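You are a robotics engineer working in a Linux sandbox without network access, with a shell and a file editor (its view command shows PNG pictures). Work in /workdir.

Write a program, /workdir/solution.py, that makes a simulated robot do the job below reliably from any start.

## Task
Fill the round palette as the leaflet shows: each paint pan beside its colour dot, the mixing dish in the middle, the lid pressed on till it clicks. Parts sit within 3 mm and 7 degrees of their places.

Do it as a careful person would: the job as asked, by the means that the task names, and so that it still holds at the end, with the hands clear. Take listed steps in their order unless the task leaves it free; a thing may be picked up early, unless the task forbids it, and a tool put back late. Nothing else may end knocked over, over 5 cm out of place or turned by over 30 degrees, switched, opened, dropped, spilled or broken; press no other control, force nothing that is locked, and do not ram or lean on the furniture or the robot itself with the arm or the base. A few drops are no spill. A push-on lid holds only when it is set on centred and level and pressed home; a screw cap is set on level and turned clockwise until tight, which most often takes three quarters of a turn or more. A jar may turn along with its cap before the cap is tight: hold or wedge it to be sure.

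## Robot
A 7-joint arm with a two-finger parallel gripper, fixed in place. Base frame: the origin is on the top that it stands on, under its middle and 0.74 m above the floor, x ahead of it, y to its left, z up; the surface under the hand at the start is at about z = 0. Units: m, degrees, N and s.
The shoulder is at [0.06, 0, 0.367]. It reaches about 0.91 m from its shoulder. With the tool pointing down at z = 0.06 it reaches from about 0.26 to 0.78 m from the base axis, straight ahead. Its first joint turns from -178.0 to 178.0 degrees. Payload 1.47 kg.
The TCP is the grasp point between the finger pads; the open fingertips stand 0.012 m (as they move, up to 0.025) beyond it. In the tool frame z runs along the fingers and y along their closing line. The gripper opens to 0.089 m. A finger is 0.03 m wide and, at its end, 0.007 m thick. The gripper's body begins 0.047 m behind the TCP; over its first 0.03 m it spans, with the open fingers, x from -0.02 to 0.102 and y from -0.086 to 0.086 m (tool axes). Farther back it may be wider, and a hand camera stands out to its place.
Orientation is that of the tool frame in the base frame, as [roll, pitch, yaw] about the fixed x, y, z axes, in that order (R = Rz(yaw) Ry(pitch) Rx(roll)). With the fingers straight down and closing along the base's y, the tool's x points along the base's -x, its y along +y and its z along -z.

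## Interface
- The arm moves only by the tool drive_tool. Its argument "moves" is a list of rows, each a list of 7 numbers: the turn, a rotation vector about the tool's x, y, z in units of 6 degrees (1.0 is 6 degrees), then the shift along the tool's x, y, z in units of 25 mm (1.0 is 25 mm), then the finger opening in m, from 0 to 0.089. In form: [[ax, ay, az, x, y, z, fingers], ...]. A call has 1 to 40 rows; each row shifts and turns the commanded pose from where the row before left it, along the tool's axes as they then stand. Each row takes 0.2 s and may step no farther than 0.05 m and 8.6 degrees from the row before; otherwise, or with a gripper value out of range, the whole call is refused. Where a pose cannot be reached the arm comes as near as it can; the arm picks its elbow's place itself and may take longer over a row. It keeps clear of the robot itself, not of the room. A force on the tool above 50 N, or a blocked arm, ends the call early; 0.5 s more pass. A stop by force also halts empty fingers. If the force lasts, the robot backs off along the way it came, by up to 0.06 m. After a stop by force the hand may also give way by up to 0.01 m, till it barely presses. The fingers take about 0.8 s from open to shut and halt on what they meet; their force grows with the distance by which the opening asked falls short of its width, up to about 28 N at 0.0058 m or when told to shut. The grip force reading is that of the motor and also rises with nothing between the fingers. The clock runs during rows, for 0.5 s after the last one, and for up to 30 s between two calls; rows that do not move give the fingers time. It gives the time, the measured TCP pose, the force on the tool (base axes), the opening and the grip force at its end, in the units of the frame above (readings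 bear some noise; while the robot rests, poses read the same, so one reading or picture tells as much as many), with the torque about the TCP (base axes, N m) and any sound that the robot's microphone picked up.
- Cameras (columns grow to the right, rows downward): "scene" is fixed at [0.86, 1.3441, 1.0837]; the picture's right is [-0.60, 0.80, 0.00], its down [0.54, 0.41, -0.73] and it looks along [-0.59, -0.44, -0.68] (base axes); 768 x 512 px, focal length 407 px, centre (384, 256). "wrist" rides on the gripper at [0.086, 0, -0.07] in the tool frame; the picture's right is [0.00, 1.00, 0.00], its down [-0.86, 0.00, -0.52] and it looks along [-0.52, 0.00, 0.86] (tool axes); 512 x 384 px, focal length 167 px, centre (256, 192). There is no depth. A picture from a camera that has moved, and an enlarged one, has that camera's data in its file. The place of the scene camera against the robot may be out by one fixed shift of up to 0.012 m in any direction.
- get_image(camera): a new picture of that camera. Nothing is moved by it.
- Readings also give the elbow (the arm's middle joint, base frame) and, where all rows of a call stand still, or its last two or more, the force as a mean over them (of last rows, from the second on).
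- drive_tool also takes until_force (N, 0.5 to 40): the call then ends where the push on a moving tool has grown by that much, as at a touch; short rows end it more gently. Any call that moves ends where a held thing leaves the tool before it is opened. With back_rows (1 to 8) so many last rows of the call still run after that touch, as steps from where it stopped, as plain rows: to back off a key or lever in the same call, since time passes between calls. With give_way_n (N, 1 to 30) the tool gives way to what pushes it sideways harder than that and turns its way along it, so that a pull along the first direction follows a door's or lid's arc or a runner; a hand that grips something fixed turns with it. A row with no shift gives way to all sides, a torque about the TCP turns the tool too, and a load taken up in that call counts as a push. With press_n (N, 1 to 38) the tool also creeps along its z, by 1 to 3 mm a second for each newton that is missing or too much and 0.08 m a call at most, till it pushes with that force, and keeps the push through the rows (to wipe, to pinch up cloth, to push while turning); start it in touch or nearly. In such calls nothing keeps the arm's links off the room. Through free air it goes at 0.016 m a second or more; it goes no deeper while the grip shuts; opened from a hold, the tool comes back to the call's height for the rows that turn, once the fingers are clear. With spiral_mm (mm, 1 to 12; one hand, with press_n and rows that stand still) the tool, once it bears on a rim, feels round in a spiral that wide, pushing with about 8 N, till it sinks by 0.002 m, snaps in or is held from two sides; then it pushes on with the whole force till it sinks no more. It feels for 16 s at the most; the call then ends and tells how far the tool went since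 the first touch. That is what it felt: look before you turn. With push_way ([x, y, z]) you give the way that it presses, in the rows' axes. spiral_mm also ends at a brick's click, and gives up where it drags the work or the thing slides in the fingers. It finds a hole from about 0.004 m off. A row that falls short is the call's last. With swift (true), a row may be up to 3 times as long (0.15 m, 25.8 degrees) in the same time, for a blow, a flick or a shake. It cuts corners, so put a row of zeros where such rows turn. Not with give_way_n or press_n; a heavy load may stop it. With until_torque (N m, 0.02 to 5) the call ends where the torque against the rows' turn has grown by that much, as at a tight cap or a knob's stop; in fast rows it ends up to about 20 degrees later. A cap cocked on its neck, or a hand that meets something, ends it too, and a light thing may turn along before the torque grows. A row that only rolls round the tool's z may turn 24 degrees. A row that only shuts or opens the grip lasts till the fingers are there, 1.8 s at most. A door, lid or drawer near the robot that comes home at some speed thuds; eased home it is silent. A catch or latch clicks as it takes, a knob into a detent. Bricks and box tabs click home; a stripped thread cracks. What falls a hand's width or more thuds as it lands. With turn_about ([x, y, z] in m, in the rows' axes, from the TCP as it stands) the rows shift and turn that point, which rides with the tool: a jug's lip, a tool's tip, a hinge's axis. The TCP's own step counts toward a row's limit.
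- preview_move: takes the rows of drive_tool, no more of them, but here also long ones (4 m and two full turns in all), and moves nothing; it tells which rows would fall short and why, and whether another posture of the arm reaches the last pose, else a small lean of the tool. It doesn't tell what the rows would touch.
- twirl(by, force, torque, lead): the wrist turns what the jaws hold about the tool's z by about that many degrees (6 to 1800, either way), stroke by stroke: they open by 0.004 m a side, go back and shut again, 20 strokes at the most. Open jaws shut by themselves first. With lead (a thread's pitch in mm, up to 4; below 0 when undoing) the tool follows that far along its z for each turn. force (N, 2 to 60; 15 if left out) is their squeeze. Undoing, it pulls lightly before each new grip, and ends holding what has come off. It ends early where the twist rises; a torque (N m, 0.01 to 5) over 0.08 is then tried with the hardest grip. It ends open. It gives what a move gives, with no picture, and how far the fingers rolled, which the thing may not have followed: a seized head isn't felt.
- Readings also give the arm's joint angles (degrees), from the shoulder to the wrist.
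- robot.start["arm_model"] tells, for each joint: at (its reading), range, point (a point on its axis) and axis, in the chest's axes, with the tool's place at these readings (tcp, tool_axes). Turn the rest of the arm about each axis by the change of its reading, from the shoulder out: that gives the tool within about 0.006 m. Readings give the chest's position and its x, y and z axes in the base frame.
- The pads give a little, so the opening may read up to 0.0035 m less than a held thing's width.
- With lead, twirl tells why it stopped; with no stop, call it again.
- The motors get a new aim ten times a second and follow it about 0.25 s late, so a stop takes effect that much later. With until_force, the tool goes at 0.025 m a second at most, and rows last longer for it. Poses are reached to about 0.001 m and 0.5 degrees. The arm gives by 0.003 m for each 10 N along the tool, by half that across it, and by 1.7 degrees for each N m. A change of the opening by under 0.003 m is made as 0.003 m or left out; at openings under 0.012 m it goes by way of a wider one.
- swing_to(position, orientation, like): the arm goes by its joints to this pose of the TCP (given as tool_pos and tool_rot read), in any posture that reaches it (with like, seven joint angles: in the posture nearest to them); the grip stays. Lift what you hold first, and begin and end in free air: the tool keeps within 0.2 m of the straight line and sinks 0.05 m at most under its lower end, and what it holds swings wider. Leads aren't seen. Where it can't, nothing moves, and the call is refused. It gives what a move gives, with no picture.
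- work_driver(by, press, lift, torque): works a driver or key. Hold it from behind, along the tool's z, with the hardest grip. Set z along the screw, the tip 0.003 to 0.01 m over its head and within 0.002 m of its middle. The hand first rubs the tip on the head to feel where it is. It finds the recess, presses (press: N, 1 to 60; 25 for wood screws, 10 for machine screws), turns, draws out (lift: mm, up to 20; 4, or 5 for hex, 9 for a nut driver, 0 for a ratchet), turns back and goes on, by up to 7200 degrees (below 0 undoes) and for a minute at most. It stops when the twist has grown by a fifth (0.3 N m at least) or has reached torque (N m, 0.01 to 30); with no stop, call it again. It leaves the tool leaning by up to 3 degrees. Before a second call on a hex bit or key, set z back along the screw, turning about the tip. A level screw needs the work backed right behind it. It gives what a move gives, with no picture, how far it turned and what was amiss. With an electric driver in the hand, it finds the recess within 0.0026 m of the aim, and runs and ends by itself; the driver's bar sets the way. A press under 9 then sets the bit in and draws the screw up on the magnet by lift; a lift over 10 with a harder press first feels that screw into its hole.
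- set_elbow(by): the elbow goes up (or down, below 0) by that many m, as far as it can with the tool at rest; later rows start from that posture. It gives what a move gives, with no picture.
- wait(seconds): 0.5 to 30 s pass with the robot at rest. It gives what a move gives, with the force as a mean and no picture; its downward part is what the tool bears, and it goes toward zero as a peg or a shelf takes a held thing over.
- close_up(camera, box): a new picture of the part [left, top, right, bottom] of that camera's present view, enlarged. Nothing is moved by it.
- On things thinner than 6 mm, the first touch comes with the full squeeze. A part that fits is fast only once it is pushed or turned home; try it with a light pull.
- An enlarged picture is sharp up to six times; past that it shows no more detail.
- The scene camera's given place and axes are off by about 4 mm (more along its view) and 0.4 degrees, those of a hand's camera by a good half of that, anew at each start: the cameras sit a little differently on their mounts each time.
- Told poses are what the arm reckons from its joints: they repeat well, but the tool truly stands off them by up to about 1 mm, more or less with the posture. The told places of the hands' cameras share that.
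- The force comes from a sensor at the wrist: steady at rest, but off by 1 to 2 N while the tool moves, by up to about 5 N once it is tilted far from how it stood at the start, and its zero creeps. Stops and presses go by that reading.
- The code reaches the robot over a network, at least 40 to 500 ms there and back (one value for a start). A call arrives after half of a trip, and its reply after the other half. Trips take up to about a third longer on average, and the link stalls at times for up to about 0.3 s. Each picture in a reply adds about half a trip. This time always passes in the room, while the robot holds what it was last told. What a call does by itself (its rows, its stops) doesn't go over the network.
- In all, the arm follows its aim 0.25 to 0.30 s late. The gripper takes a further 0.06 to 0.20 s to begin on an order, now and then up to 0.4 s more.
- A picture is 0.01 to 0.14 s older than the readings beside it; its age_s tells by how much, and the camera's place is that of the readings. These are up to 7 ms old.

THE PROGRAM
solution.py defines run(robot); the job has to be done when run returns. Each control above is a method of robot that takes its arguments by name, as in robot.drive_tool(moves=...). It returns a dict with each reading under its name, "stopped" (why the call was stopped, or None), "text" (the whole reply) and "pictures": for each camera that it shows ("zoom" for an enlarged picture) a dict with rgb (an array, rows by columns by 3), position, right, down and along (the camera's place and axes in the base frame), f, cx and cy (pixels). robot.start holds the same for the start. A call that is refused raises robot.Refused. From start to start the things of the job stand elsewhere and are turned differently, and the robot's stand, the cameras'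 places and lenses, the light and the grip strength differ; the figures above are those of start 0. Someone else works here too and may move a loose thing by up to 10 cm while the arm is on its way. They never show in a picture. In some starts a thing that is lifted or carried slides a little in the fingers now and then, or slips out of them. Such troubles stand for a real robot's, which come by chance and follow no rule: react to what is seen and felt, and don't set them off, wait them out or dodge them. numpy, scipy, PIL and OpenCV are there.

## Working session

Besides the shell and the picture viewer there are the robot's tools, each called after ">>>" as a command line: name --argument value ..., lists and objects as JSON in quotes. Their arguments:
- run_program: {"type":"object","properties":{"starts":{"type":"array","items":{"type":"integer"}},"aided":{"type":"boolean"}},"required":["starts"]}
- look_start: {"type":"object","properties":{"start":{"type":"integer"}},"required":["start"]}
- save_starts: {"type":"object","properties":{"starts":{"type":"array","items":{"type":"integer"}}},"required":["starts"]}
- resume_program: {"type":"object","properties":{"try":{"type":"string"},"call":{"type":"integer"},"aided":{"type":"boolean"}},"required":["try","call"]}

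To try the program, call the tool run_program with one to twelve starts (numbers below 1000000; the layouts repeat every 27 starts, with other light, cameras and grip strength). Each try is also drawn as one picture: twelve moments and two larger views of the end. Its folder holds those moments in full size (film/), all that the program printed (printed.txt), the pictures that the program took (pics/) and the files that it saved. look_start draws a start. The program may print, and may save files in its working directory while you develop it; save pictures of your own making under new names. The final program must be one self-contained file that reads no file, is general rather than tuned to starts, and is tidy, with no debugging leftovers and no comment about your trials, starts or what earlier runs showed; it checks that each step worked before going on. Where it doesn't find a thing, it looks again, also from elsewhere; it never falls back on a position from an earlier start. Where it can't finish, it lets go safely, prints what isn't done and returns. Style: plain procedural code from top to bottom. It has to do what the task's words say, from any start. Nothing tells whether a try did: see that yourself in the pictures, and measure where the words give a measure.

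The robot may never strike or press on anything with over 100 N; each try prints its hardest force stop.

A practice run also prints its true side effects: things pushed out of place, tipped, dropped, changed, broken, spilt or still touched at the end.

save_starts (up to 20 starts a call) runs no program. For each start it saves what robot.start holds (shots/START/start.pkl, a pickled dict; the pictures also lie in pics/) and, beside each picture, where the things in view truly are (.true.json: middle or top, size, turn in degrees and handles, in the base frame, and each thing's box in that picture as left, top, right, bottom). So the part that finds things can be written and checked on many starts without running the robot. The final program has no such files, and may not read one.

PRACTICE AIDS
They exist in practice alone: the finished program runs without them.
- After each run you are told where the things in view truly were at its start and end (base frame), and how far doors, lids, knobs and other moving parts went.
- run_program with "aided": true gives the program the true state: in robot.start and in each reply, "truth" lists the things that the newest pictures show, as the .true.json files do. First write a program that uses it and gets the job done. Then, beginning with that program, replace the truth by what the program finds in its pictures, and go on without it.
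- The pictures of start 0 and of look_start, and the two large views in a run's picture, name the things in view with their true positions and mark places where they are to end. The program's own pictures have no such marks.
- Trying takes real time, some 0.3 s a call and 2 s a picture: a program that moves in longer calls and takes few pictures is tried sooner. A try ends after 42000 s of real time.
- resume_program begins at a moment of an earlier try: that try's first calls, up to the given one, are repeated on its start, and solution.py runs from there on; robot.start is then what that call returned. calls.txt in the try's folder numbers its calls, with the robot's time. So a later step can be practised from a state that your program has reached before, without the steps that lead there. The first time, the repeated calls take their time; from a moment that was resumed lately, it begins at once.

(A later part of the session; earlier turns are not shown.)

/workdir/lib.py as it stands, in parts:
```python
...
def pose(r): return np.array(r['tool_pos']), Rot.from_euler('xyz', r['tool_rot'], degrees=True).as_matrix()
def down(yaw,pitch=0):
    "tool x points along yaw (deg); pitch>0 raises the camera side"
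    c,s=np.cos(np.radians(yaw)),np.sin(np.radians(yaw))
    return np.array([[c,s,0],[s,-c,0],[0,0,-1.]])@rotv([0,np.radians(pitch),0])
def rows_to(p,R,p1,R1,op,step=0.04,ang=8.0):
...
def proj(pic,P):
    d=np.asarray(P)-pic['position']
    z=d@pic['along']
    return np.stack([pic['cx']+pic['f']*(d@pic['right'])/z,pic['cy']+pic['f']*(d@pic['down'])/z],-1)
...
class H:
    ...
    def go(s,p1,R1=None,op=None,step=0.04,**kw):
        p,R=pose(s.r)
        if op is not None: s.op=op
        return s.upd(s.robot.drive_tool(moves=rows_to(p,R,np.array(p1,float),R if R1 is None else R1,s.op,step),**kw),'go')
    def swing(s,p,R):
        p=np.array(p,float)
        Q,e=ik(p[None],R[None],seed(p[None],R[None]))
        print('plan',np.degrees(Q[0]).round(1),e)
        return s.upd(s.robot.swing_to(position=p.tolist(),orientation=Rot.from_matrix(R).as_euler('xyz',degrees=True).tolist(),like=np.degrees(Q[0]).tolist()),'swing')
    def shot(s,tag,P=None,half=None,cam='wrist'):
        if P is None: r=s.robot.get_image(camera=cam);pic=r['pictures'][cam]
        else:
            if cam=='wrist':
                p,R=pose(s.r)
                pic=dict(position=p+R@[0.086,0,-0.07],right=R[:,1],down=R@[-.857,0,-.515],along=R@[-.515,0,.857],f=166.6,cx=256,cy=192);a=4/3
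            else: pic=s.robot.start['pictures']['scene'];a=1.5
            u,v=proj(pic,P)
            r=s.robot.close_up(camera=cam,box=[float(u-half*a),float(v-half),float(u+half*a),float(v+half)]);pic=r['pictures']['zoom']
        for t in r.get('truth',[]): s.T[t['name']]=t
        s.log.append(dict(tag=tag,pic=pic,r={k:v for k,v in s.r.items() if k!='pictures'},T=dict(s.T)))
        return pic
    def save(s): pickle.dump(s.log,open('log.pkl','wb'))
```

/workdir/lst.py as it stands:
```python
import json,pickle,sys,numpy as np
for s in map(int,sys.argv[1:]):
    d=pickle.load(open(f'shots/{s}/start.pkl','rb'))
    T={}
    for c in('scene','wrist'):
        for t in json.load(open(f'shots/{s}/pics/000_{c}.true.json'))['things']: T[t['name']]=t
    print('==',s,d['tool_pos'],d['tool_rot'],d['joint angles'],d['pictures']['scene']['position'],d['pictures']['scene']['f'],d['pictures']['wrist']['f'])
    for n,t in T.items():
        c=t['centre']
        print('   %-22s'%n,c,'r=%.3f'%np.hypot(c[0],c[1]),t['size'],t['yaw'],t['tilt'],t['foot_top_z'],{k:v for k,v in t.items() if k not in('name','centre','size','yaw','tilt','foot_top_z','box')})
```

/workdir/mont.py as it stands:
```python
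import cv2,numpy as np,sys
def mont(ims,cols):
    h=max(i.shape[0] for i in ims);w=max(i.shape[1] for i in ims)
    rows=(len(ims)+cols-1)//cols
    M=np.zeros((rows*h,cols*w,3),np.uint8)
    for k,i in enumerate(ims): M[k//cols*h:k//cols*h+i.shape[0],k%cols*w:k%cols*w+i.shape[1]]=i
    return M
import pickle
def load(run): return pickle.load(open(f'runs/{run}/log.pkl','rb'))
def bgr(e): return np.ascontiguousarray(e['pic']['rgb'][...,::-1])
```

>>> run_program --starts '[11]' --aided true

```text
start 11: the program crashed; ended at 81 s after 62 calls; force stops 0; side effects: none; picture: runs/006_start11/film.png
truly, at the start (base frame, m): yellow paint pan middle [0.495, -0.193, 0.018], turned -168.0 degrees; orange paint pan middle [0.105, -0.188, 0.018], turned 160.0 degrees; red paint pan middle [0.575, -0.278, 0.018], turned -175.0 degrees; pink paint pan middle [0.707, -0.197, 0.018], turned 8.0 degrees; purple paint pan middle [0.235, -0.145, 0.018], turned 19.0 degrees; blue paint pan middle [0.473, -0.425, 0.018], turned 123.0 degrees; teal paint pan middle [0.575, -0.193, 0.018], turned -168.0 degrees; green paint pan middle [0.04, -0.188, 0.018], turned 160.0 degrees; gold paint pan middle [0.477, -0.252, 0.018], turned -3.0 degrees; brown paint pan middle [0.646, -0.255, 0.018], turned -32.0 degrees; grey paint pan middle [-0.025, -0.188, 0.018], turned 172.0 degrees; black paint pan middle [0.57, -0.379, 0.018], turned -105.0 degrees; mixing dish middle [0.672, -0.457, 0.02], turned 76.0 degrees; clear palette lid middle [0.075, -0.343, 0.033], turned 180.0 degrees; round palette middle [0.33, -0.298, 0.018], turned -180.0 degrees; palette board middle [0.33, -0.298, 0.005], turned -180.0 degrees
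truly, at the end (base frame, m): yellow paint pan middle [0.495, -0.193, 0.018], turned -168.0 degrees; orange paint pan middle [0.105, -0.188, 0.018], turned 160.0 degrees; red paint pan middle [0.575, -0.278, 0.018], turned -175.0 degrees; pink paint pan middle [0.707, -0.197, 0.018], turned 8.0 degrees; purple paint pan middle [0.235, -0.145, 0.018], turned 19.0 degrees; blue paint pan middle [0.473, -0.425, 0.018], turned 123.0 degrees; teal paint pan middle [0.575, -0.193, 0.018], turned -168.0 degrees; green paint pan middle [0.04, -0.188, 0.018], turned 160.0 degrees; gold paint pan middle [0.477, -0.252, 0.018], turned -3.0 degrees; brown paint pan middle [0.646, -0.255, 0.018], turned -32.0 degrees; grey paint pan middle [-0.025, -0.188, 0.018], turned 172.0 degrees; black paint pan middle [0.57, -0.379, 0.018], turned -105.0 degrees; mixing dish middle [0.672, -0.457, 0.02], turned 76.0 degrees; clear palette lid middle [0.075, -0.343, 0.033], turned 180.0 degrees; round palette middle [0.33, -0.298, 0.018], turned -180.0 degrees; palette board middle [0.33, -0.298, 0.005], turned -180.0 degrees
 0.1] [0.05, 0.02, -0.02] op 0.0889 0.0 q [-11.1, 23.8, -3.7, 126.5, -49.8, 38.5, 128.0] None {}
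go 67.5 [0.4994, -0.1684, 0.0613] [-180.0, -30.1, -100.0] F [0.6, -0.1, 0.0] [0.03, 0.06, -0.06] op 0.0889 0.0 q [-7.4, 32.7, -4.8, 123.9, -53.4, 35.1, 136.2] None {}
go 68.8 [0.4984, -0.1683, 0.1608] [179.8, -29.9, -99.6] F [0.4, -0.5, -0.2] [0.06, 0.07, -0.05] op 0.0889 0.1 q [-8.6, 17.3, -2.2, 127.4, -44.3, 44.3, 124.0] None {}
plan [-38.3  48.4   1.2  89.4   7.8  17.6 -14.7] [0.]
swing 72.3 [0.6286, -0.4319, 0.1284] [179.9, -25.2, -29.9] F [-0.1, 0.1, -0.1] [-0.01, -0.02, -0.01] op 0.0889 0.1 q [-38.6, 48.4, 1.5, 89.5, 7.4, 17.3, -14.5] None {}
go 73.4 [0.6528, -0.4461, 0.0653] [-179.8, -24.6, -30.1] F [0.0, 0.1, -0.6] [-0.02, -0.01, -0.01] op 0.0889 0.1 q [-38.1, 61.7, 1.3, 75.9, 7.1, 18.1, -14.0] None {}
go 74.5 [0.6278, -0.4303, 0.1273] [179.9, -25.0, -30.0] F [-0.1, 0.6, -1.0] [-0.09, -0.05, -0.03] op 0.0889 0.0 q [-38.4, 48.3, 1.4, 89.7, 7.4, 17.3, -14.4] None {}
plan [-30.7  52.2  -1.6  79.3 -27.5  31.5  59.9] [0.]
swing 76.8 [0.6549, -0.4091, 0.1286] [-180.0, -24.8, -70.0] F [0.1, 0.0, -0.3] [-0.01, 0.01, -0.01] op 0.0889 0.2 q [-30.5, 52.3, -2.0, 79.1, -26.5, 31.7, 59.2] None {}
go 78.0 [0.6645, -0.4376, 0.065] [-180.0, -25.1, -70.1] F [0.0, -0.3, 0.1] [0.07, 0.01, 0.0] op 0.0889 0.1 q [-31.7, 64.9, -2.9, 67.3, -25.4, 30.0, 57.7] None {}
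go 79.2 [0.6543, -0.4087, 0.129] [-179.9, -25.2, -70.0] F [0.1, -0.1, 0.1] [0.02, 0.03, -0.01] op 0.0889 0.1 q [-29.4, 51.9, -3.5, 80.0, -25.7, 30.6, 59.2] None {}
plan [-37.5  19.9   0.  123.3  -0.   36.8  -7.5] [0.]
swing 81.3 [0.45, -0.2999, 0.1503] [179.9, 0.1, -30.0] F [0.1, 0.0, -0.3] [0.0, 0.01, 0.0] op 0.0889 0.1 q [-37.8, 19.8, 0.3, 123.4, -0.4, 36.8, -7.2] None {}
Traceback (most recent call last):
  File "solution.py", line 124, in run
    h.shot('dish',c,20)
    ~~~~~~^^^^^^^^^^^^^
  File "solution.py", line 86, in shot
    r=s.robot.close_up(camera=cam,box=[float(u-half*a),float(v-half),float(u+half*a),float(v+half)]);pic=r['pictures']['zoom']
Refused: -401.2809298099759 is not a number from 0 to 384
```

```bash
cd /workdir; grep -E "wait|force|touch" runs/006_start11/printed.txt | cut -c1-330; python3 -c "
from mont import *
L=load('006_start11');print([e['tag'] for e in L])
cv2.imwrite('m1.png',mont([bgr(e) for e in L[0:7:2]+L[10:15]],3))
cv2.imwrite('m2.png',mont([bgr(e)[:,128:640] for e in L[7:10]],3))
"
```

```text
go 10.1 [0.4205, -0.019, 0.0126] [179.8, -0.1, -0.2] F [-0.1, -0.1, 0.7] [0.05, 0.02, 0.0] op 0.0889 0.0 q [-2.1, 29.2, -0.5, 147.7, 1.5, 3.0, -3.9] stopped in row 16: the force on the tool changed by as much as was asked; the commanded pose now lies on the row's line, as far along as the tool got {'stopped in row 16': "the forc
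wait 11.1 [0.4203, -0.0201, 0.0125] [179.8, -0.1, -0.2] F [-0.2, -0.3, 0.0] [0.04, -0.01, 0.0] op 0.0889 0.1 q [-2.2, 29.2, -0.6, 147.7, 1.5, 3.0, -3.9] None {'mean force': [0.02, -0.05, 0.2]}
go 16.5 [0.4209, -0.02, 0.0192] [-179.7, 0.1, 0.3] F [-0.2, -0.1, 0.3] [-0.02, 0.0, -0.01] op 0.0698 0.5 q [-3.3, 27.7, 0.3, 147.9, 1.7, 4.5, -5.0] stopped in row 13: the force on the tool changed by as much as was asked; the commanded pose now lies on the row's line, as far along as the tool got {'stopped in row 13': "the force
wait 17.6 [0.421, -0.02, 0.0192] [-179.7, 0.1, 0.3] F [0.1, -0.1, 0.2] [-0.02, 0.01, 0.0] op 0.0698 0.4 q [-3.4, 27.7, 0.4, 147.9, 1.8, 4.5, -5.1] None {'mean force': [-0.1, -0.16, 0.18]}
go 22.7 [0.4205, -0.0199, 0.0223] [179.9, 0.2, 0.3] F [-0.2, 0.2, 0.3] [0.0, 0.0, 0.01] op 0.0562 0.6 q [-2.2, 27.0, -0.6, 148.1, 1.3, 5.1, -4.3] stopped in row 12: the force on the tool changed by as much as was asked; the commanded pose now lies on the row's line, as far along as the tool got {'stopped in row 12': "the force o
wait 23.8 [0.4206, -0.0199, 0.0224] [179.8, 0.2, 0.2] F [0.0, 0.1, 0.1] [0.01, 0.0, 0.0] op 0.0562 0.4 q [-2.1, 27.0, -0.7, 148.1, 1.3, 5.1, -4.3] None {'mean force': [-0.08, 0.08, 0.2]}
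go 28.6 [0.4202, -0.0196, 0.0237] [-179.8, -0.3, 0.2] F [0.0, -0.1, 0.6] [0.0, 0.0, 0.0] op 0.046 0.4 q [-3.1, 26.7, 0.2, 148.6, 1.8, 4.4, -4.9] stopped in row 10: the force on the tool changed by as much as was asked; the commanded pose now lies on the row's line, as far along as the tool got {'stopped in row 10': "the force on
wait 29.7 [0.4201, -0.0195, 0.0237] [-179.8, -0.3, 0.3] F [0.3, -0.3, 0.3] [0.02, 0.01, 0.01] op 0.046 0.1 q [-3.2, 26.7, 0.3, 148.7, 1.8, 4.4, -5.0] None {'mean force': [0.25, -0.22, 0.4]}
go 34.5 [0.4209, -0.0203, 0.0247] [-179.8, 0.0, 0.3] F [-0.9, 0.0, 1.0] [0.0, -0.04, -0.01] op 0.0359 0.1 q [-3.2, 26.5, 0.2, 148.3, 1.7, 5.2, -5.0] stopped in row 10: the force on the tool changed by as much as was asked; the commanded pose now lies on the row's line, as far along as the tool got {'stopped in row 10': "the forc
wait 35.6 [0.4199, -0.0205, 0.0249] [-179.7, 0.0, 0.3] F [0.1, -0.2, 0.0] [0.03, 0.01, 0.0] op 0.0359 0.1 q [-3.3, 26.4, 0.2, 148.5, 1.8, 5.1, -5.1] None {'mean force': [-0.03, -0.11, 0.02]}
go 40.2 [0.4209, -0.0203, 0.0257] [-179.8, 0.0, -0.2] F [-0.3, 0.2, 0.6] [-0.04, 0.0, 0.0] op 0.0199 0.1 q [-3.1, 26.3, 0.1, 148.4, 2.0, 5.3, -4.8] stopped in row 9: the force on the tool changed by as much as was asked; the commanded pose now lies on the row's line, as far along as the tool got {'stopped in row 9': "the force o
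wait 41.3 [0.4209, -0.0203, 0.0257] [-179.7, 0.0, -0.2] F [0.2, 0.1, 0.1] [-0.02, 0.0, 0.0] op 0.0199 0.0 q [-3.1, 26.3, 0.2, 148.4, 2.0, 5.3, -4.8] None {'mean force': [0.08, 0.12, 0.09]}
go 46.1 [0.4208, -0.0205, 0.0245] [179.8, 0.1, 0.0] F [0.2, 0.1, 0.2] [-0.01, 0.03, 0.0] op 0.0 22.0 q [-1.9, 26.5, -0.8, 148.4, 1.6, 5.2, -4.2] stopped in row 10: the force on the tool changed by as much as was asked; the commanded pose now lies on the row's line, as far along as the tool got {'stopped in row 10': "the force on
wait 47.1 [0.4207, -0.0205, 0.0245] [179.8, 0.1, 0.0] F [0.1, 0.1, 0.2] [-0.02, 0.01, -0.01] op 0.0 21.6 q [-1.9, 26.5, -0.9, 148.4, 1.6, 5.3, -4.2] None {'mean force': [0.2, 0.04, 0.05]}
['fing89', 'fing70', 'fing56', 'fing46', 'fing36', 'fing20', 'fing0', 'hand', 'hand', 'hand', 'pan', 'pan', 'pan', 'dish', 'dish']
```

View /workdir/m1.png

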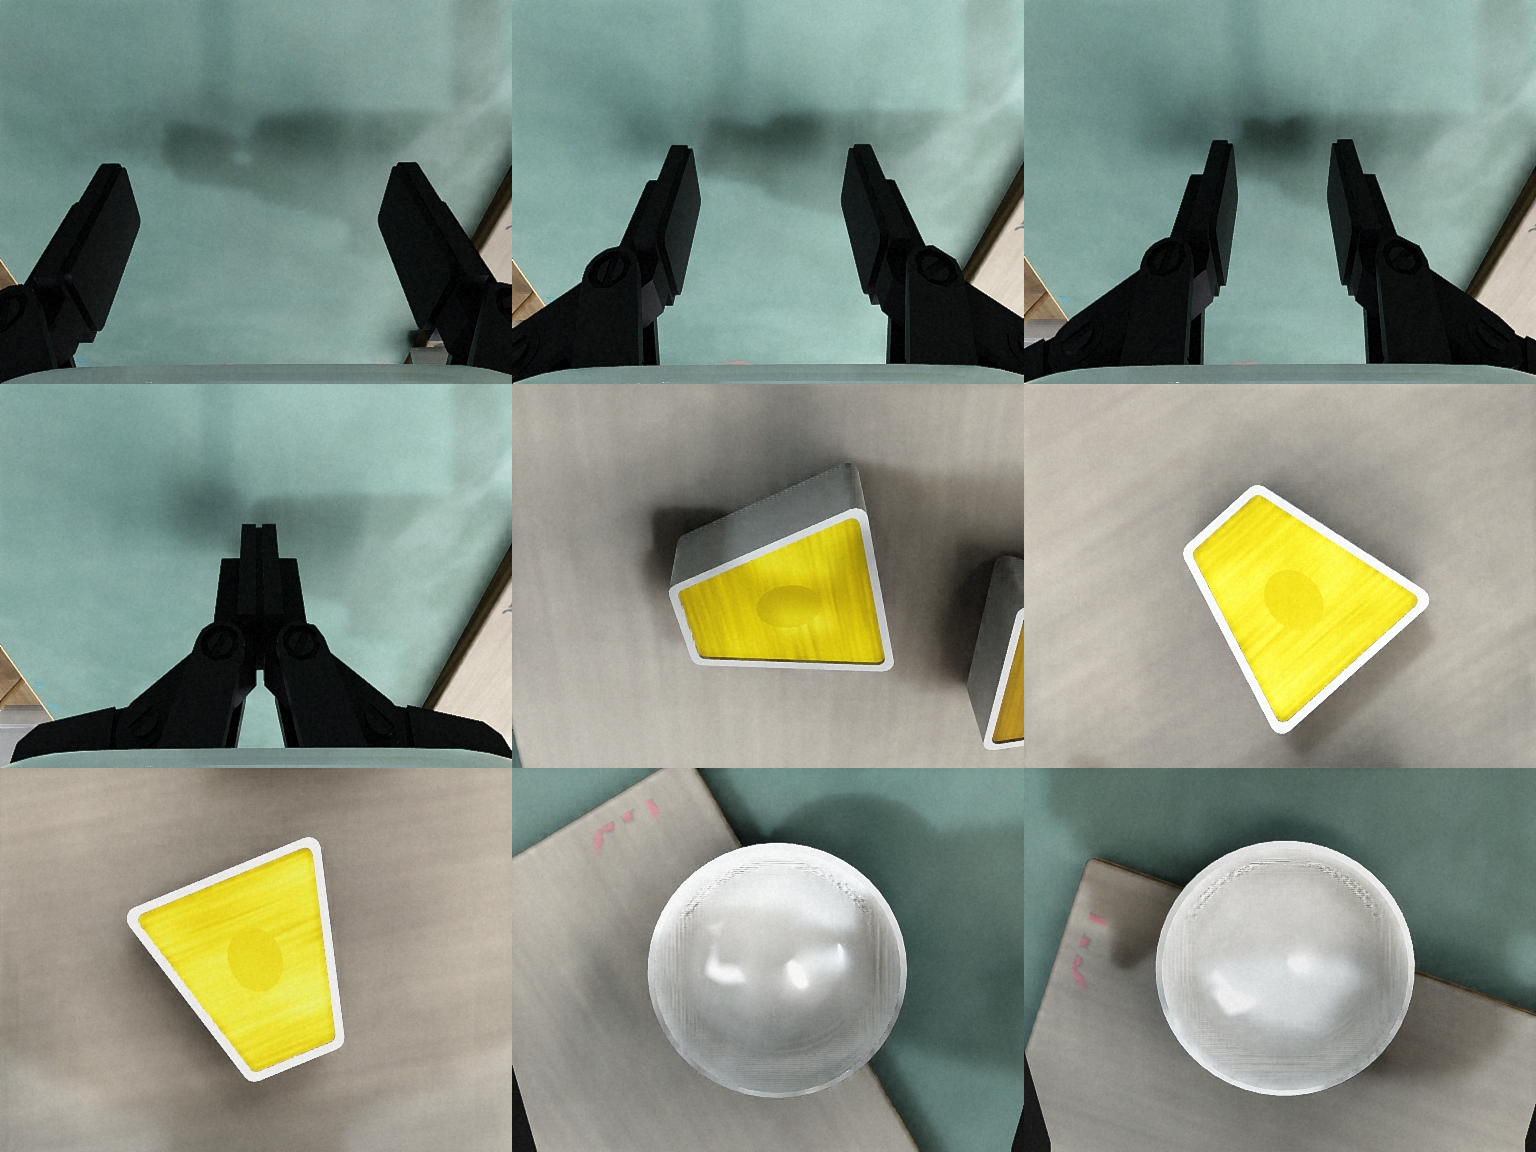

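View /workdir/m2.png

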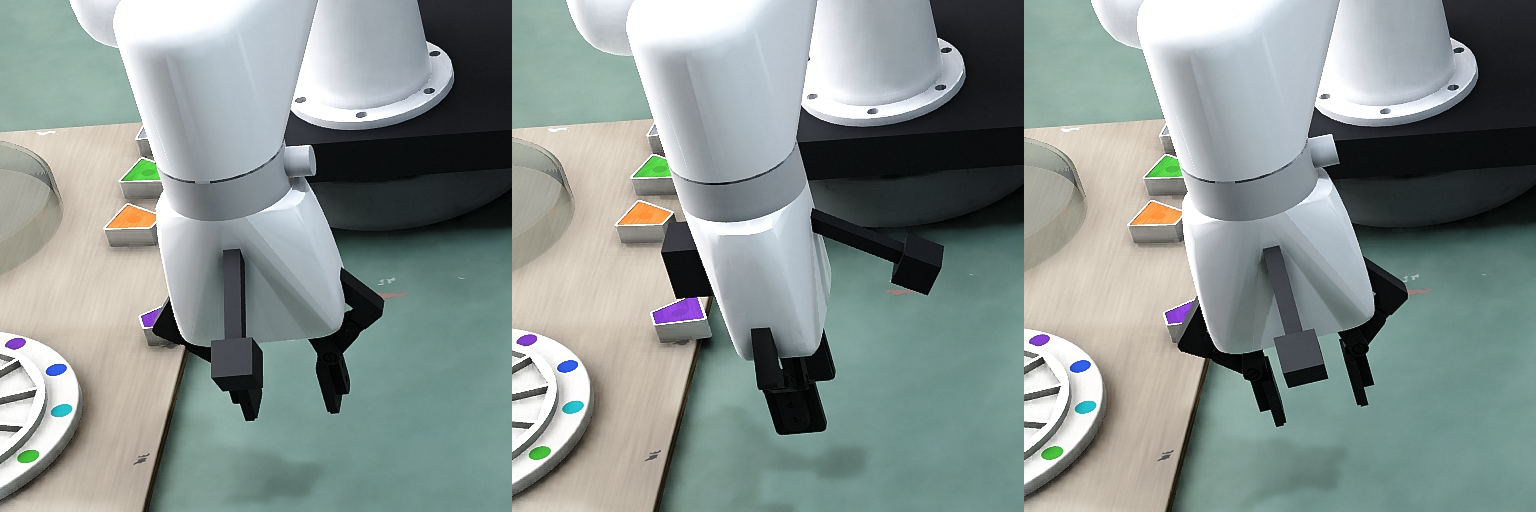

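```bash
cd /workdir; python3 lst.py 23 20 9 10 12| grep -E "==|r=0.1|r=0.2|r=0.8|r=0.7[5-9]|palette" | cut -c1-130; python3 - <<'E'
import re
s=open('lib.py').read()
s=s.replace("""            u,v=proj(pic,P)
""","""            u,v=proj(pic,P)
            u=np.clip(u,half*a,2*pic['cx']-half*a);v=np.clip(v,half,2*pic['cy']-half)
""")
open('lib.py','w').write(s)
E
cat > ex.py <<'E'
def run(robot):
    h=H(robot)
    try:
        sc=robot.start['pictures']['scene']
        p=np.array([0.45,0.0,0.2]);v=p+[0,0,0.1]-sc['position'];v/=np.linalg.norm(v)
        z=np.array([0,0,-1.]);z-=v*(z@v);z/=np.linalg.norm(z)
        for R in (np.c_[np.cross(v,z),v,z],np.c_[-v,np.cross(z,-v),z],np.c_[v,np.cross(z,v),z]):
            h.swing(p,R);h.go(p,R,0.046);h.go(p,R,0.046)
            h.shot('hand',p-0.12*z,60,'scene')
        t=h.T['clear palette lid'];c=np.array(t['centre'])
        h.swing([0.3,-0.3,0.2],down(0));h.go([0.3,-0.3,0.2],None,0.089)
        for yaw,pt in ((0,0),(-90,30),(-170,0)):
            R=down(yaw,pt)
            h.swing(c-0.13*R[:,2],R)
            h.shot('lid',c,110)
            h.shot('knob',c+[0,0,0.015],32)
        for c in ([0.04,-0.188],[0.161,-0.105],[0.136,-0.129],[0.207,-0.059],[0.115,-0.151]):
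            c=np.r_[c,0.018];az=np.degrees(np.arctan2(c[1],c[0]-0.06))
            for dy in (180-30,180+30):
              for pt in (10,20,30,40):
                R=down(az+dy,pt);g=c-0.016*R[:,2]
                pre=g-0.07*R[:,2]
                try: h.swing(pre+[0,0,0.05]+0.05*np.r_[np.cos(np.radians(az)),np.sin(np.radians(az)),0],R)
                except robot.Refused as e: print('REF',c,dy,pt,e);continue
                p,R0=pose(h.r)
                r=robot.preview_move(moves=rows_to(p,R0,pre,R,0.046,step=1)+rows_to(pre,R,g,R,0.046,step=0.01))
                print('PRE',c,dy,pt,r['text'][:400])
    finally: h.save()
E
cat lib.py ex.py > solution.py
```

```text
== 23 [0.2905, 0.2655, 0.2625] [-179.9, 0.0, 180.0] [41.1, -18.1, 7.8, 146.4, 3.0, 51.6, -133.4] [0.7012 1.4841 1.1553] 413.6 166.
   purple paint pan       [0.156, -0.049, 0.018] r=0.164 [0.037, 0.036, 0.017] 38.0 0 [0.009, 0.026] {}
   clear palette lid      [0.225, -0.26, 0.033] r=0.344 [0.178, 0.178, 0.048] -135.0 0 [0.009, 0.057] {}
   round palette          [0.373, -0.048, 0.018] r=0.376 [0.212, 0.212, 0.017] -135.0 0 [0.009, 0.026] {}
   palette board          [0.373, -0.048, 0.005] r=0.376 [0.79, 0.33, 0.009] -135.0 0 [0.0, 0.009] {}
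== 20 [0.3768, -0.3186, 0.3139] [180.0, 0.0, 180.0] [-47.6, -3.0, 2.4, 122.5, 0.1, 60.4, 134.7] [1.5227 0.2699 1.2179] 397.6 166.6
   orange paint pan       [0.105, -0.188, 0.018] r=0.215 [0.037, 0.036, 0.017] 160.0 0 [0.009, 0.026] {}
   purple paint pan       [0.235, -0.142, 0.018] r=0.275 [0.037, 0.036, 0.017] -65.0 0 [0.009, 0.026] {}
   green paint pan        [0.04, -0.188, 0.018] r=0.192 [0.037, 0.036, 0.017] 160.0 0 [0.009, 0.026] {}
   brown paint pan        [0.744, -0.402, 0.009] r=0.846 [0.037, 0.036, 0.017] -2.0 0 [0.0, 0.017] {}
   grey paint pan         [-0.025, -0.188, 0.018] r=0.190 [0.037, 0.036, 0.017] 172.0 0 [0.009, 0.026] {}
   mixing dish            [0.663, -0.416, 0.02] r=0.783 [0.054, 0.054, 0.022] -149.0 0 [0.009, 0.031] {}
   clear palette lid      [0.075, -0.343, 0.033] r=0.351 [0.178, 0.178, 0.048] 180.0 0 [0.009, 0.057] {}
   round palette          [0.33, -0.298, 0.018] r=0.445 [0.212, 0.212, 0.017] -180.0 0 [0.009, 0.026] {}
   palette board          [0.33, -0.298, 0.005] r=0.445 [0.79, 0.33, 0.009] -180.0 0 [0.0, 0.009] {}
== 9 [0.4497, 0.1092, 0.2872] [179.9, 0.0, 180.0] [91.4, -30.2, -69.0, 132.5, -31.7, 63.1, -139.1] [0.6544 1.123  1.495 ] 420.2 16
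   orange paint pan       [0.255, -0.043, 0.018] r=0.259 [0.037, 0.036, 0.017] -132.0 0 [0.009, 0.026] {}
   pink paint pan         [0.664, 0.382, 0.013] r=0.766 [0.037, 0.036, 0.017] -158.0 23 [-0.004, 0.029] {}
   green paint pan        [0.161, -0.105, 0.018] r=0.192 [0.037, 0.036, 0.017] -155.0 0 [0.009, 0.026] {}
   black paint pan        [0.752, 0.089, 0.016] r=0.757 [0.037, 0.036, 0.017] 156.0 22 [-0.001, 0.033] {}
   mixing dish            [0.818, 0.221, 0.017] r=0.847 [0.054, 0.054, 0.022] -165.0 21 [-0.006, 0.04] {}
   clear palette lid      [0.296, -0.19, 0.033] r=0.352 [0.178, 0.178, 0.048] -135.0 0 [0.009, 0.057] {}
   round palette          [0.444, 0.023, 0.018] r=0.445 [0.212, 0.212, 0.017] -135.0 0 [0.009, 0.026] {}
   palette board          [0.444, 0.023, 0.005] r=0.445 [0.79, 0.33, 0.009] -135.0 0 [0.0, 0.009] {}
== 10 [0.2065, -0.3353, 0.2987] [-180.0, 0.0, -180.0] [-71.7, -18.2, 5.0, 140.2, 1.8, 57.9, 112.1] [1.3698 0.336  1.454 ] 427.7 16
   orange paint pan       [0.105, -0.188, 0.018] r=0.215 [0.037, 0.036, 0.017] 160.0 0 [0.009, 0.026] {}
   purple paint pan       [0.232, -0.125, 0.015] r=0.264 [0.037, 0.036, 0.017] 75.0 21 [-0.001, 0.031] {}
   green paint pan        [0.04, -0.188, 0.018] r=0.192 [0.037, 0.036, 0.017] 160.0 0 [0.009, 0.026] {}
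   brown paint pan        [0.734, -0.258, 0.016] r=0.778 [0.037, 0.036, 0.017] -111.0 26 [-0.001, 0.032] {}
   grey paint pan         [-0.025, -0.188, 0.018] r=0.190 [0.037, 0.036, 0.017] 172.0 0 [0.009, 0.026] {}
   black paint pan        [0.632, -0.447, 0.018] r=0.774 [0.037, 0.036, 0.017] -46.0 0 [0.009, 0.026] {}
   mixing dish            [0.737, -0.465, 0.016] r=0.871 [0.054, 0.054, 0.022] 85.0 18 [-0.004, 0.037] {}
   clear palette lid      [0.075, -0.343, 0.033] r=0.351 [0.178, 0.178, 0.048] 180.0 0 [0.009, 0.057] {}
   round palette          [0.33, -0.298, 0.018] r=0.445 [0.212, 0.212, 0.017] -180.0 0 [0.009, 0.026] {}
   palette board          [0.33, -0.298, 0.005] r=0.445 [0.79, 0.33, 0.009] -180.0 0 [0.0, 0.009] {}
== 12 [-0.0606, 0.4957, 0.2484] [-180.0, 0.0, -180.0] [98.3, 12.6, 5.7, 114.9, -1.6, 52.6, -75.2] [-0.5377  1.832   1.3755] 516.5 
   orange paint pan       [0.235, 0.022, 0.018] r=0.236 [0.037, 0.036, 0.017] 178.0 0 [0.009, 0.026] {}
   clear palette lid      [0.389, -0.1, 0.033] r=0.402 [0.178, 0.178, 0.048] 86.0 0 [0.009, 0.057] {}
```

>>> run_program --starts '[11]' --aided true

```text
start 11: the program crashed; ended at 24 s after 18 calls; force stops 0; side effects: none; picture: runs/007_start11/film.png
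truly, at the start (base frame, m): yellow paint pan middle [0.495, -0.193, 0.018], turned -168.0 degrees; orange paint pan middle [0.105, -0.188, 0.018], turned 160.0 degrees; red paint pan middle [0.575, -0.278, 0.018], turned -175.0 degrees; pink paint pan middle [0.707, -0.197, 0.018], turned 8.0 degrees; purple paint pan middle [0.235, -0.145, 0.018], turned 19.0 degrees; blue paint pan middle [0.473, -0.425, 0.018], turned 123.0 degrees; teal paint pan middle [0.575, -0.193, 0.018], turned -168.0 degrees; green paint pan middle [0.04, -0.188, 0.018], turned 160.0 degrees; gold paint pan middle [0.477, -0.252, 0.018], turned -3.0 degrees; brown paint pan middle [0.646, -0.255, 0.018], turned -32.0 degrees; grey paint pan middle [-0.025, -0.188, 0.018], turned 172.0 degrees; black paint pan middle [0.57, -0.379, 0.018], turned -105.0 degrees; mixing dish middle [0.672, -0.457, 0.02], turned 76.0 degrees; clear palette lid middle [0.075, -0.343, 0.033], turned 180.0 degrees; round palette middle [0.33, -0.298, 0.018], turned -180.0 degrees; palette board middle [0.33, -0.298, 0.005], turned -180.0 degrees
truly, at the end (base frame, m): yellow paint pan middle [0.495, -0.193, 0.018], turned -168.0 degrees; orange paint pan middle [0.105, -0.188, 0.018], turned 160.0 degrees; red paint pan middle [0.575, -0.278, 0.018], turned -175.0 degrees; pink paint pan middle [0.707, -0.197, 0.018], turned 8.0 degrees; purple paint pan middle [0.235, -0.145, 0.018], turned 19.0 degrees; blue paint pan middle [0.473, -0.425, 0.018], turned 123.0 degrees; teal paint pan middle [0.575, -0.193, 0.018], turned -168.0 degrees; green paint pan middle [0.04, -0.188, 0.018], turned 160.0 degrees; gold paint pan middle [0.477, -0.252, 0.018], turned -3.0 degrees; brown paint pan middle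 [0.646, -0.255, 0.018], turned -32.0 degrees; grey paint pan middle [-0.025, -0.188, 0.018], turned 172.0 degrees; black paint pan middle [0.57, -0.379, 0.018], turned -105.0 degrees; mixing dish middle [0.672, -0.457, 0.02], turned 76.0 degrees; clear palette lid middle [0.075, -0.343, 0.033], turned 180.0 degrees; round palette middle [0.33, -0.298, 0.018], turned -180.0 degrees; palette board middle [0.33, -0.298, 0.005], turned -180.0 degrees
2, 80.7, 2.7, -87.0] None {}
go 9.2 [0.4506, -0.0, 0.2008] [-179.8, -30.6, 15.6] F [-0.4, 0.2, -0.7] [-0.03, -0.1, -0.03] op 0.046 0.1 q [15.2, -9.2, -6.4, 158.3, 79.5, 2.8, -85.9] None {}
go 10.0 [0.4502, -0.0013, 0.1996] [-179.9, -30.6, 15.6] F [-0.4, 0.2, -0.3] [-0.03, -0.08, -0.02] op 0.046 0.1 q [15.3, -9.0, -6.7, 158.1, 80.6, 2.8, -87.1] None {}
plan [ 14.3  -9.   -5.3 158.1  81.    2.7  92.9] [0.]
swing 14.4 [0.4497, -0.0002, 0.2002] [-180.0, 30.9, -164.4] F [-0.4, 0.3, -0.4] [-0.04, -0.08, -0.03] op 0.046 0.0 q [11.7, -9.0, -2.8, 157.9, 82.9, 3.1, 91.1] None {}
go 15.2 [0.4499, 0.0, 0.2001] [179.8, 30.4, -164.4] F [-0.4, 0.3, -0.4] [-0.04, -0.09, -0.02] op 0.046 0.1 q [11.2, -9.1, -2.6, 158.3, 79.4, 3.4, 94.5] None {}
go 16.1 [0.4498, -0.0001, 0.2] [-179.5, 30.7, -164.1] F [-0.7, 0.2, -0.9] [-0.02, -0.15, -0.03] op 0.046 0.2 q [11.9, -8.8, -2.6, 158.0, 82.4, 2.5, 91.7] None {}
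plan [-51.3  -4.1   0.  144.8  -0.   39.2 -51.3] [0.]
swing 19.8 [0.2996, -0.3003, 0.1994] [-180.0, 0.0, -0.2] F [0.1, 0.0, 0.0] [0.01, 0.02, 0.0] op 0.046 0.0 q [-42.9, -4.1, -8.5, 144.9, -1.0, 39.1, -50.5] None {}
go 20.9 [0.3008, -0.2996, 0.201] [-180.0, 0.0, -0.1] F [-0.1, -0.1, -0.3] [0.01, -0.02, -0.01] op 0.0885 0.0 q [-42.8, -4.3, -8.4, 144.8, -1.0, 39.4, -50.4] None {}
plan [-87.5  -5.4   0.  154.5  -0.   30.9 -87.5] [0.]
swing 23.3 [0.0762, -0.343, 0.1635] [-180.0, 0.1, -0.1] F [0.0, 0.0, 0.0] [0.0, 0.0, -0.01] op 0.0885 0.0 q [-84.9, -5.5, -2.4, 154.4, -0.6, 31.0, -86.8] None {}
plan [-79.3 -12.4   0.2 179.9  12.1 -26.6  -1.4] [0.1047]
Traceback (most recent call last):
  File "solution.py", line 105, in run
    h.swing(c-0.13*R[:,2],R)
    ~~~~~~~^^^^^^^^^^^^^^^^^
  File "solution.py", line 77, in swing
    return s.upd(s.robot.swing_to(position=p.tolist(),orientation=Rot.from_matrix(R).as_euler('xyz',degrees=True).tolist(),like=np.degrees(Q[0]).tolist()),'swing')
                 ~~~~~~~~~~~~~~~~^^^^^^^^^^^^^^^^^^^^^^^^^^^^^^^^^^^^^^^^^^^^^^^^^^^^^^^^^^^^^^^^^^^^^^^^^^^^^^^^^^^^^^^^^^^^^^^^^^^^^^^^^^^^^^^^^^^^^^^^^
Refused: it found no way there; nothing moved
```

```bash
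cd /workdir; python3 -c "
from mont import *
L=load('007_start11');print([e['tag'] for e in L])
cv2.imwrite('m2.png',mont([bgr(e)[:,128:640] for e in L[0:3]]+[bgr(e) for e in L[3:5]],3))
for e in L[:3]: print(e['pic']['f'],np.linalg.norm(e['pic']['position']-e['r']['tool_pos']))
"
cat > ex.py <<'E'
def run(robot):
    h=H(robot)
    try:
        t=h.T['clear palette lid'];c=np.array(t['centre'])
        for yaw,pt in ((-90,0),(-170,0),(60,35)):
            R=down(yaw,pt)
            h.swing(c-0.13*R[:,2],R)
            h.shot('lid',c,110)
            h.shot('knob',c+[0,0,0.015],32)
        for c in ([0.04,-0.188],[0.161,-0.105],[0.136,-0.129],[0.156,-0.049]):
            c=np.r_[c,0.018];az=np.degrees(np.arctan2(c[1],c[0]-0.06))
            for dy in (180-30,180+30):
              for pt in (10,20,30,40,50):
                R=down(az+dy,pt);g=c-0.016*R[:,2]
                pre=g-0.04*R[:,2]
                try: h.swing(pre+[0,0,0.08]+0.08*np.r_[np.cos(np.radians(az)),np.sin(np.radians(az)),0],R)
                except robot.Refused as e: print('REF',c,dy,pt,e);continue
                p,R0=pose(h.r)
                r=robot.preview_move(moves=rows_to(p,R0,pre,R,0.046,step=1)+rows_to(pre,R,g,R,0.046,step=0.021))
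                print('PRE',c,dy,pt,r['text'][:600])
    finally: h.save()
E
cat lib.py ex.py > solution.py
```

```text
['hand', 'hand', 'hand', 'lid', 'knob']
1751.0 1.5482240406349463
1751.0 1.5484852017374917
1751.0 1.5483123780426222
```

>>> run_program --starts '[11]' --aided true

```text
start 11: the program ran to its end; ended at 103 s after 89 calls; force stops 0; side effects: none; picture: runs/008_start11/film.png
truly, at the start (base frame, m): yellow paint pan middle [0.495, -0.193, 0.018], turned -168.0 degrees; orange paint pan middle [0.105, -0.188, 0.018], turned 160.0 degrees; red paint pan middle [0.575, -0.278, 0.018], turned -175.0 degrees; pink paint pan middle [0.707, -0.197, 0.018], turned 8.0 degrees; purple paint pan middle [0.235, -0.145, 0.018], turned 19.0 degrees; blue paint pan middle [0.473, -0.425, 0.018], turned 123.0 degrees; teal paint pan middle [0.575, -0.193, 0.018], turned -168.0 degrees; green paint pan middle [0.04, -0.188, 0.018], turned 160.0 degrees; gold paint pan middle [0.477, -0.252, 0.018], turned -3.0 degrees; brown paint pan middle [0.646, -0.255, 0.018], turned -32.0 degrees; grey paint pan middle [-0.025, -0.188, 0.018], turned 172.0 degrees; black paint pan middle [0.57, -0.379, 0.018], turned -105.0 degrees; mixing dish middle [0.672, -0.457, 0.02], turned 76.0 degrees; clear palette lid middle [0.075, -0.343, 0.033], turned 180.0 degrees; round palette middle [0.33, -0.298, 0.018], turned -180.0 degrees; palette board middle [0.33, -0.298, 0.005], turned -180.0 degrees
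truly, at the end (base frame, m): yellow paint pan middle [0.495, -0.193, 0.018], turned -168.0 degrees; orange paint pan middle [0.105, -0.188, 0.018], turned 160.0 degrees; red paint pan middle [0.575, -0.278, 0.018], turned -175.0 degrees; pink paint pan middle [0.707, -0.197, 0.018], turned 8.0 degrees; purple paint pan middle [0.235, -0.145, 0.018], turned 19.0 degrees; blue paint pan middle [0.473, -0.425, 0.018], turned 123.0 degrees; teal paint pan middle [0.575, -0.193, 0.018], turned -168.0 degrees; green paint pan middle [0.04, -0.188, 0.018], turned 160.0 degrees; gold paint pan middle [0.477, -0.252, 0.018], turned -3.0 degrees; brown paint pan middle [0.646, -0.255, 0.018], turned -32.0 degrees; grey paint pan middle [-0.025, -0.188, 0.018], turned 172.0 degrees; black paint pan middle [0.57, -0.379, 0.018], turned -105.0 degrees; mixing dish middle [0.672, -0.457, 0.02], turned 76.0 degrees; clear palette lid middle [0.075, -0.343, 0.033], turned 180.0 degrees; round palette middle [0.33, -0.298, 0.018], turned -180.0 degrees; palette board middle [0.33, -0.298, 0.005], turned -180.0 degrees
-167.8] [0.]
swing 90.7 [0.2506, -0.1218, 0.1342] [179.8, -50.0, 123.3] F [0.6, 0.4, 0.5] [-0.09, 0.04, 0.08] op 0.0889 0.1 q [-64.9, 19.7, 21.3, 136.9, 5.0, 73.5, -168.3] None {}
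PRE [ 0.156 -0.049  0.018] 150 50 would fall short: row 1, 2, 3 (row 1: the arm would meet the robot's body; short by 0.021 m and 0.0 degrees; no clear posture reaches the last pose from here; it does with the tool turned by [5.0, 11.0, 8.0] degrees about the base axes)
plan [-21.2 -29.   -1.1 174.9  -7.   43.4 160.4] [0.]
swing 97.9 [0.2373, -0.0847, 0.1533] [-179.8, -9.8, -177.0] F [0.2, -0.2, 0.2] [0.03, 0.03, -0.01] op 0.0889 0.1 q [-23.0, -29.3, 1.4, 175.1, -5.2, 43.2, 159.3] None {}
PRE [ 0.156 -0.049  0.018] 210 10 would fall short: row 1, 2, 3 (row 1: joint 4, 7 at its end (1 is at the shoulder); short by 0.065 m and 0.0 degrees; no clear posture reaches the last pose from here; it does with the tool turned by [20.0, 22.0, -4.0] degrees about the base axes)
plan [-23.6 -16.    6.1 165.4  -7.1  49.5 164.5] [0.]
swing 99.0 [0.2465, -0.0844, 0.1503] [179.9, -20.2, -177.1] F [0.6, -0.2, 0.4] [0.03, 0.07, -0.02] op 0.0889 0.0 q [-23.3, -15.8, 5.6, 165.3, -7.3, 49.6, 164.6] None {}
PRE [ 0.156 -0.049  0.018] 210 20 would fall short: row 1, 2, 3 (row 1: the arm would meet the robot's body; short by 0.022 m and 0.0 degrees; no clear posture reaches the last pose from here; it does with the tool turned by [-2.0, 30.0, 0.0] degrees about the base axes)
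plan [-21.3  -4.    6.4 155.8 -10.1  57.3 169.6] [0.]
swing 100.1 [0.2552, -0.0842, 0.147] [179.8, -29.9, -177.1] F [0.6, -0.3, 0.4] [0.05, 0.05, -0.04] op 0.0889 0.1 q [-23.1, -4.2, 8.0, 155.8, -9.7, 57.3, 169.2] None {}
PRE [ 0.156 -0.049  0.018] 210 30 would fall short: row 2, 3 (row 2: the arm would meet the robot's body; short by 0.007 m and 0.0 degrees; no clear posture reaches the last pose from here; it does with the tool turned by [-1.0, 15.0, 0.0] degrees about the base axes)
plan [  1.2   7.6 -13.7 146.3  -9.2  65.4 170.9] [0.]
swing 101.4 [0.2636, -0.0833, 0.141] [-179.8, -39.9, -177.0] F [0.7, -0.5, 0.6] [0.07, 0.03, -0.06] op 0.0889 0.1 q [0.5, 7.4, -12.9, 146.4, -9.5, 65.3, 171.1] None {}
PRE [ 0.156 -0.049  0.018] 210 40 every row is in reach
plan [ 11.6  19.8 -22.1 136.9  -4.8  73.4 167.8] [0.]
swing 102.5 [0.2701, -0.0835, 0.1342] [179.9, -49.8, -177.0] F [1.0, -0.5, 0.6] [0.06, 0.04, -0.08] op 0.0889 0.1 q [11.8, 19.6, -22.4, 137.1, -4.7, 73.2, 167.7] None {}
PRE [ 0.156 -0.049  0.018] 210 50 every row is in reach
```

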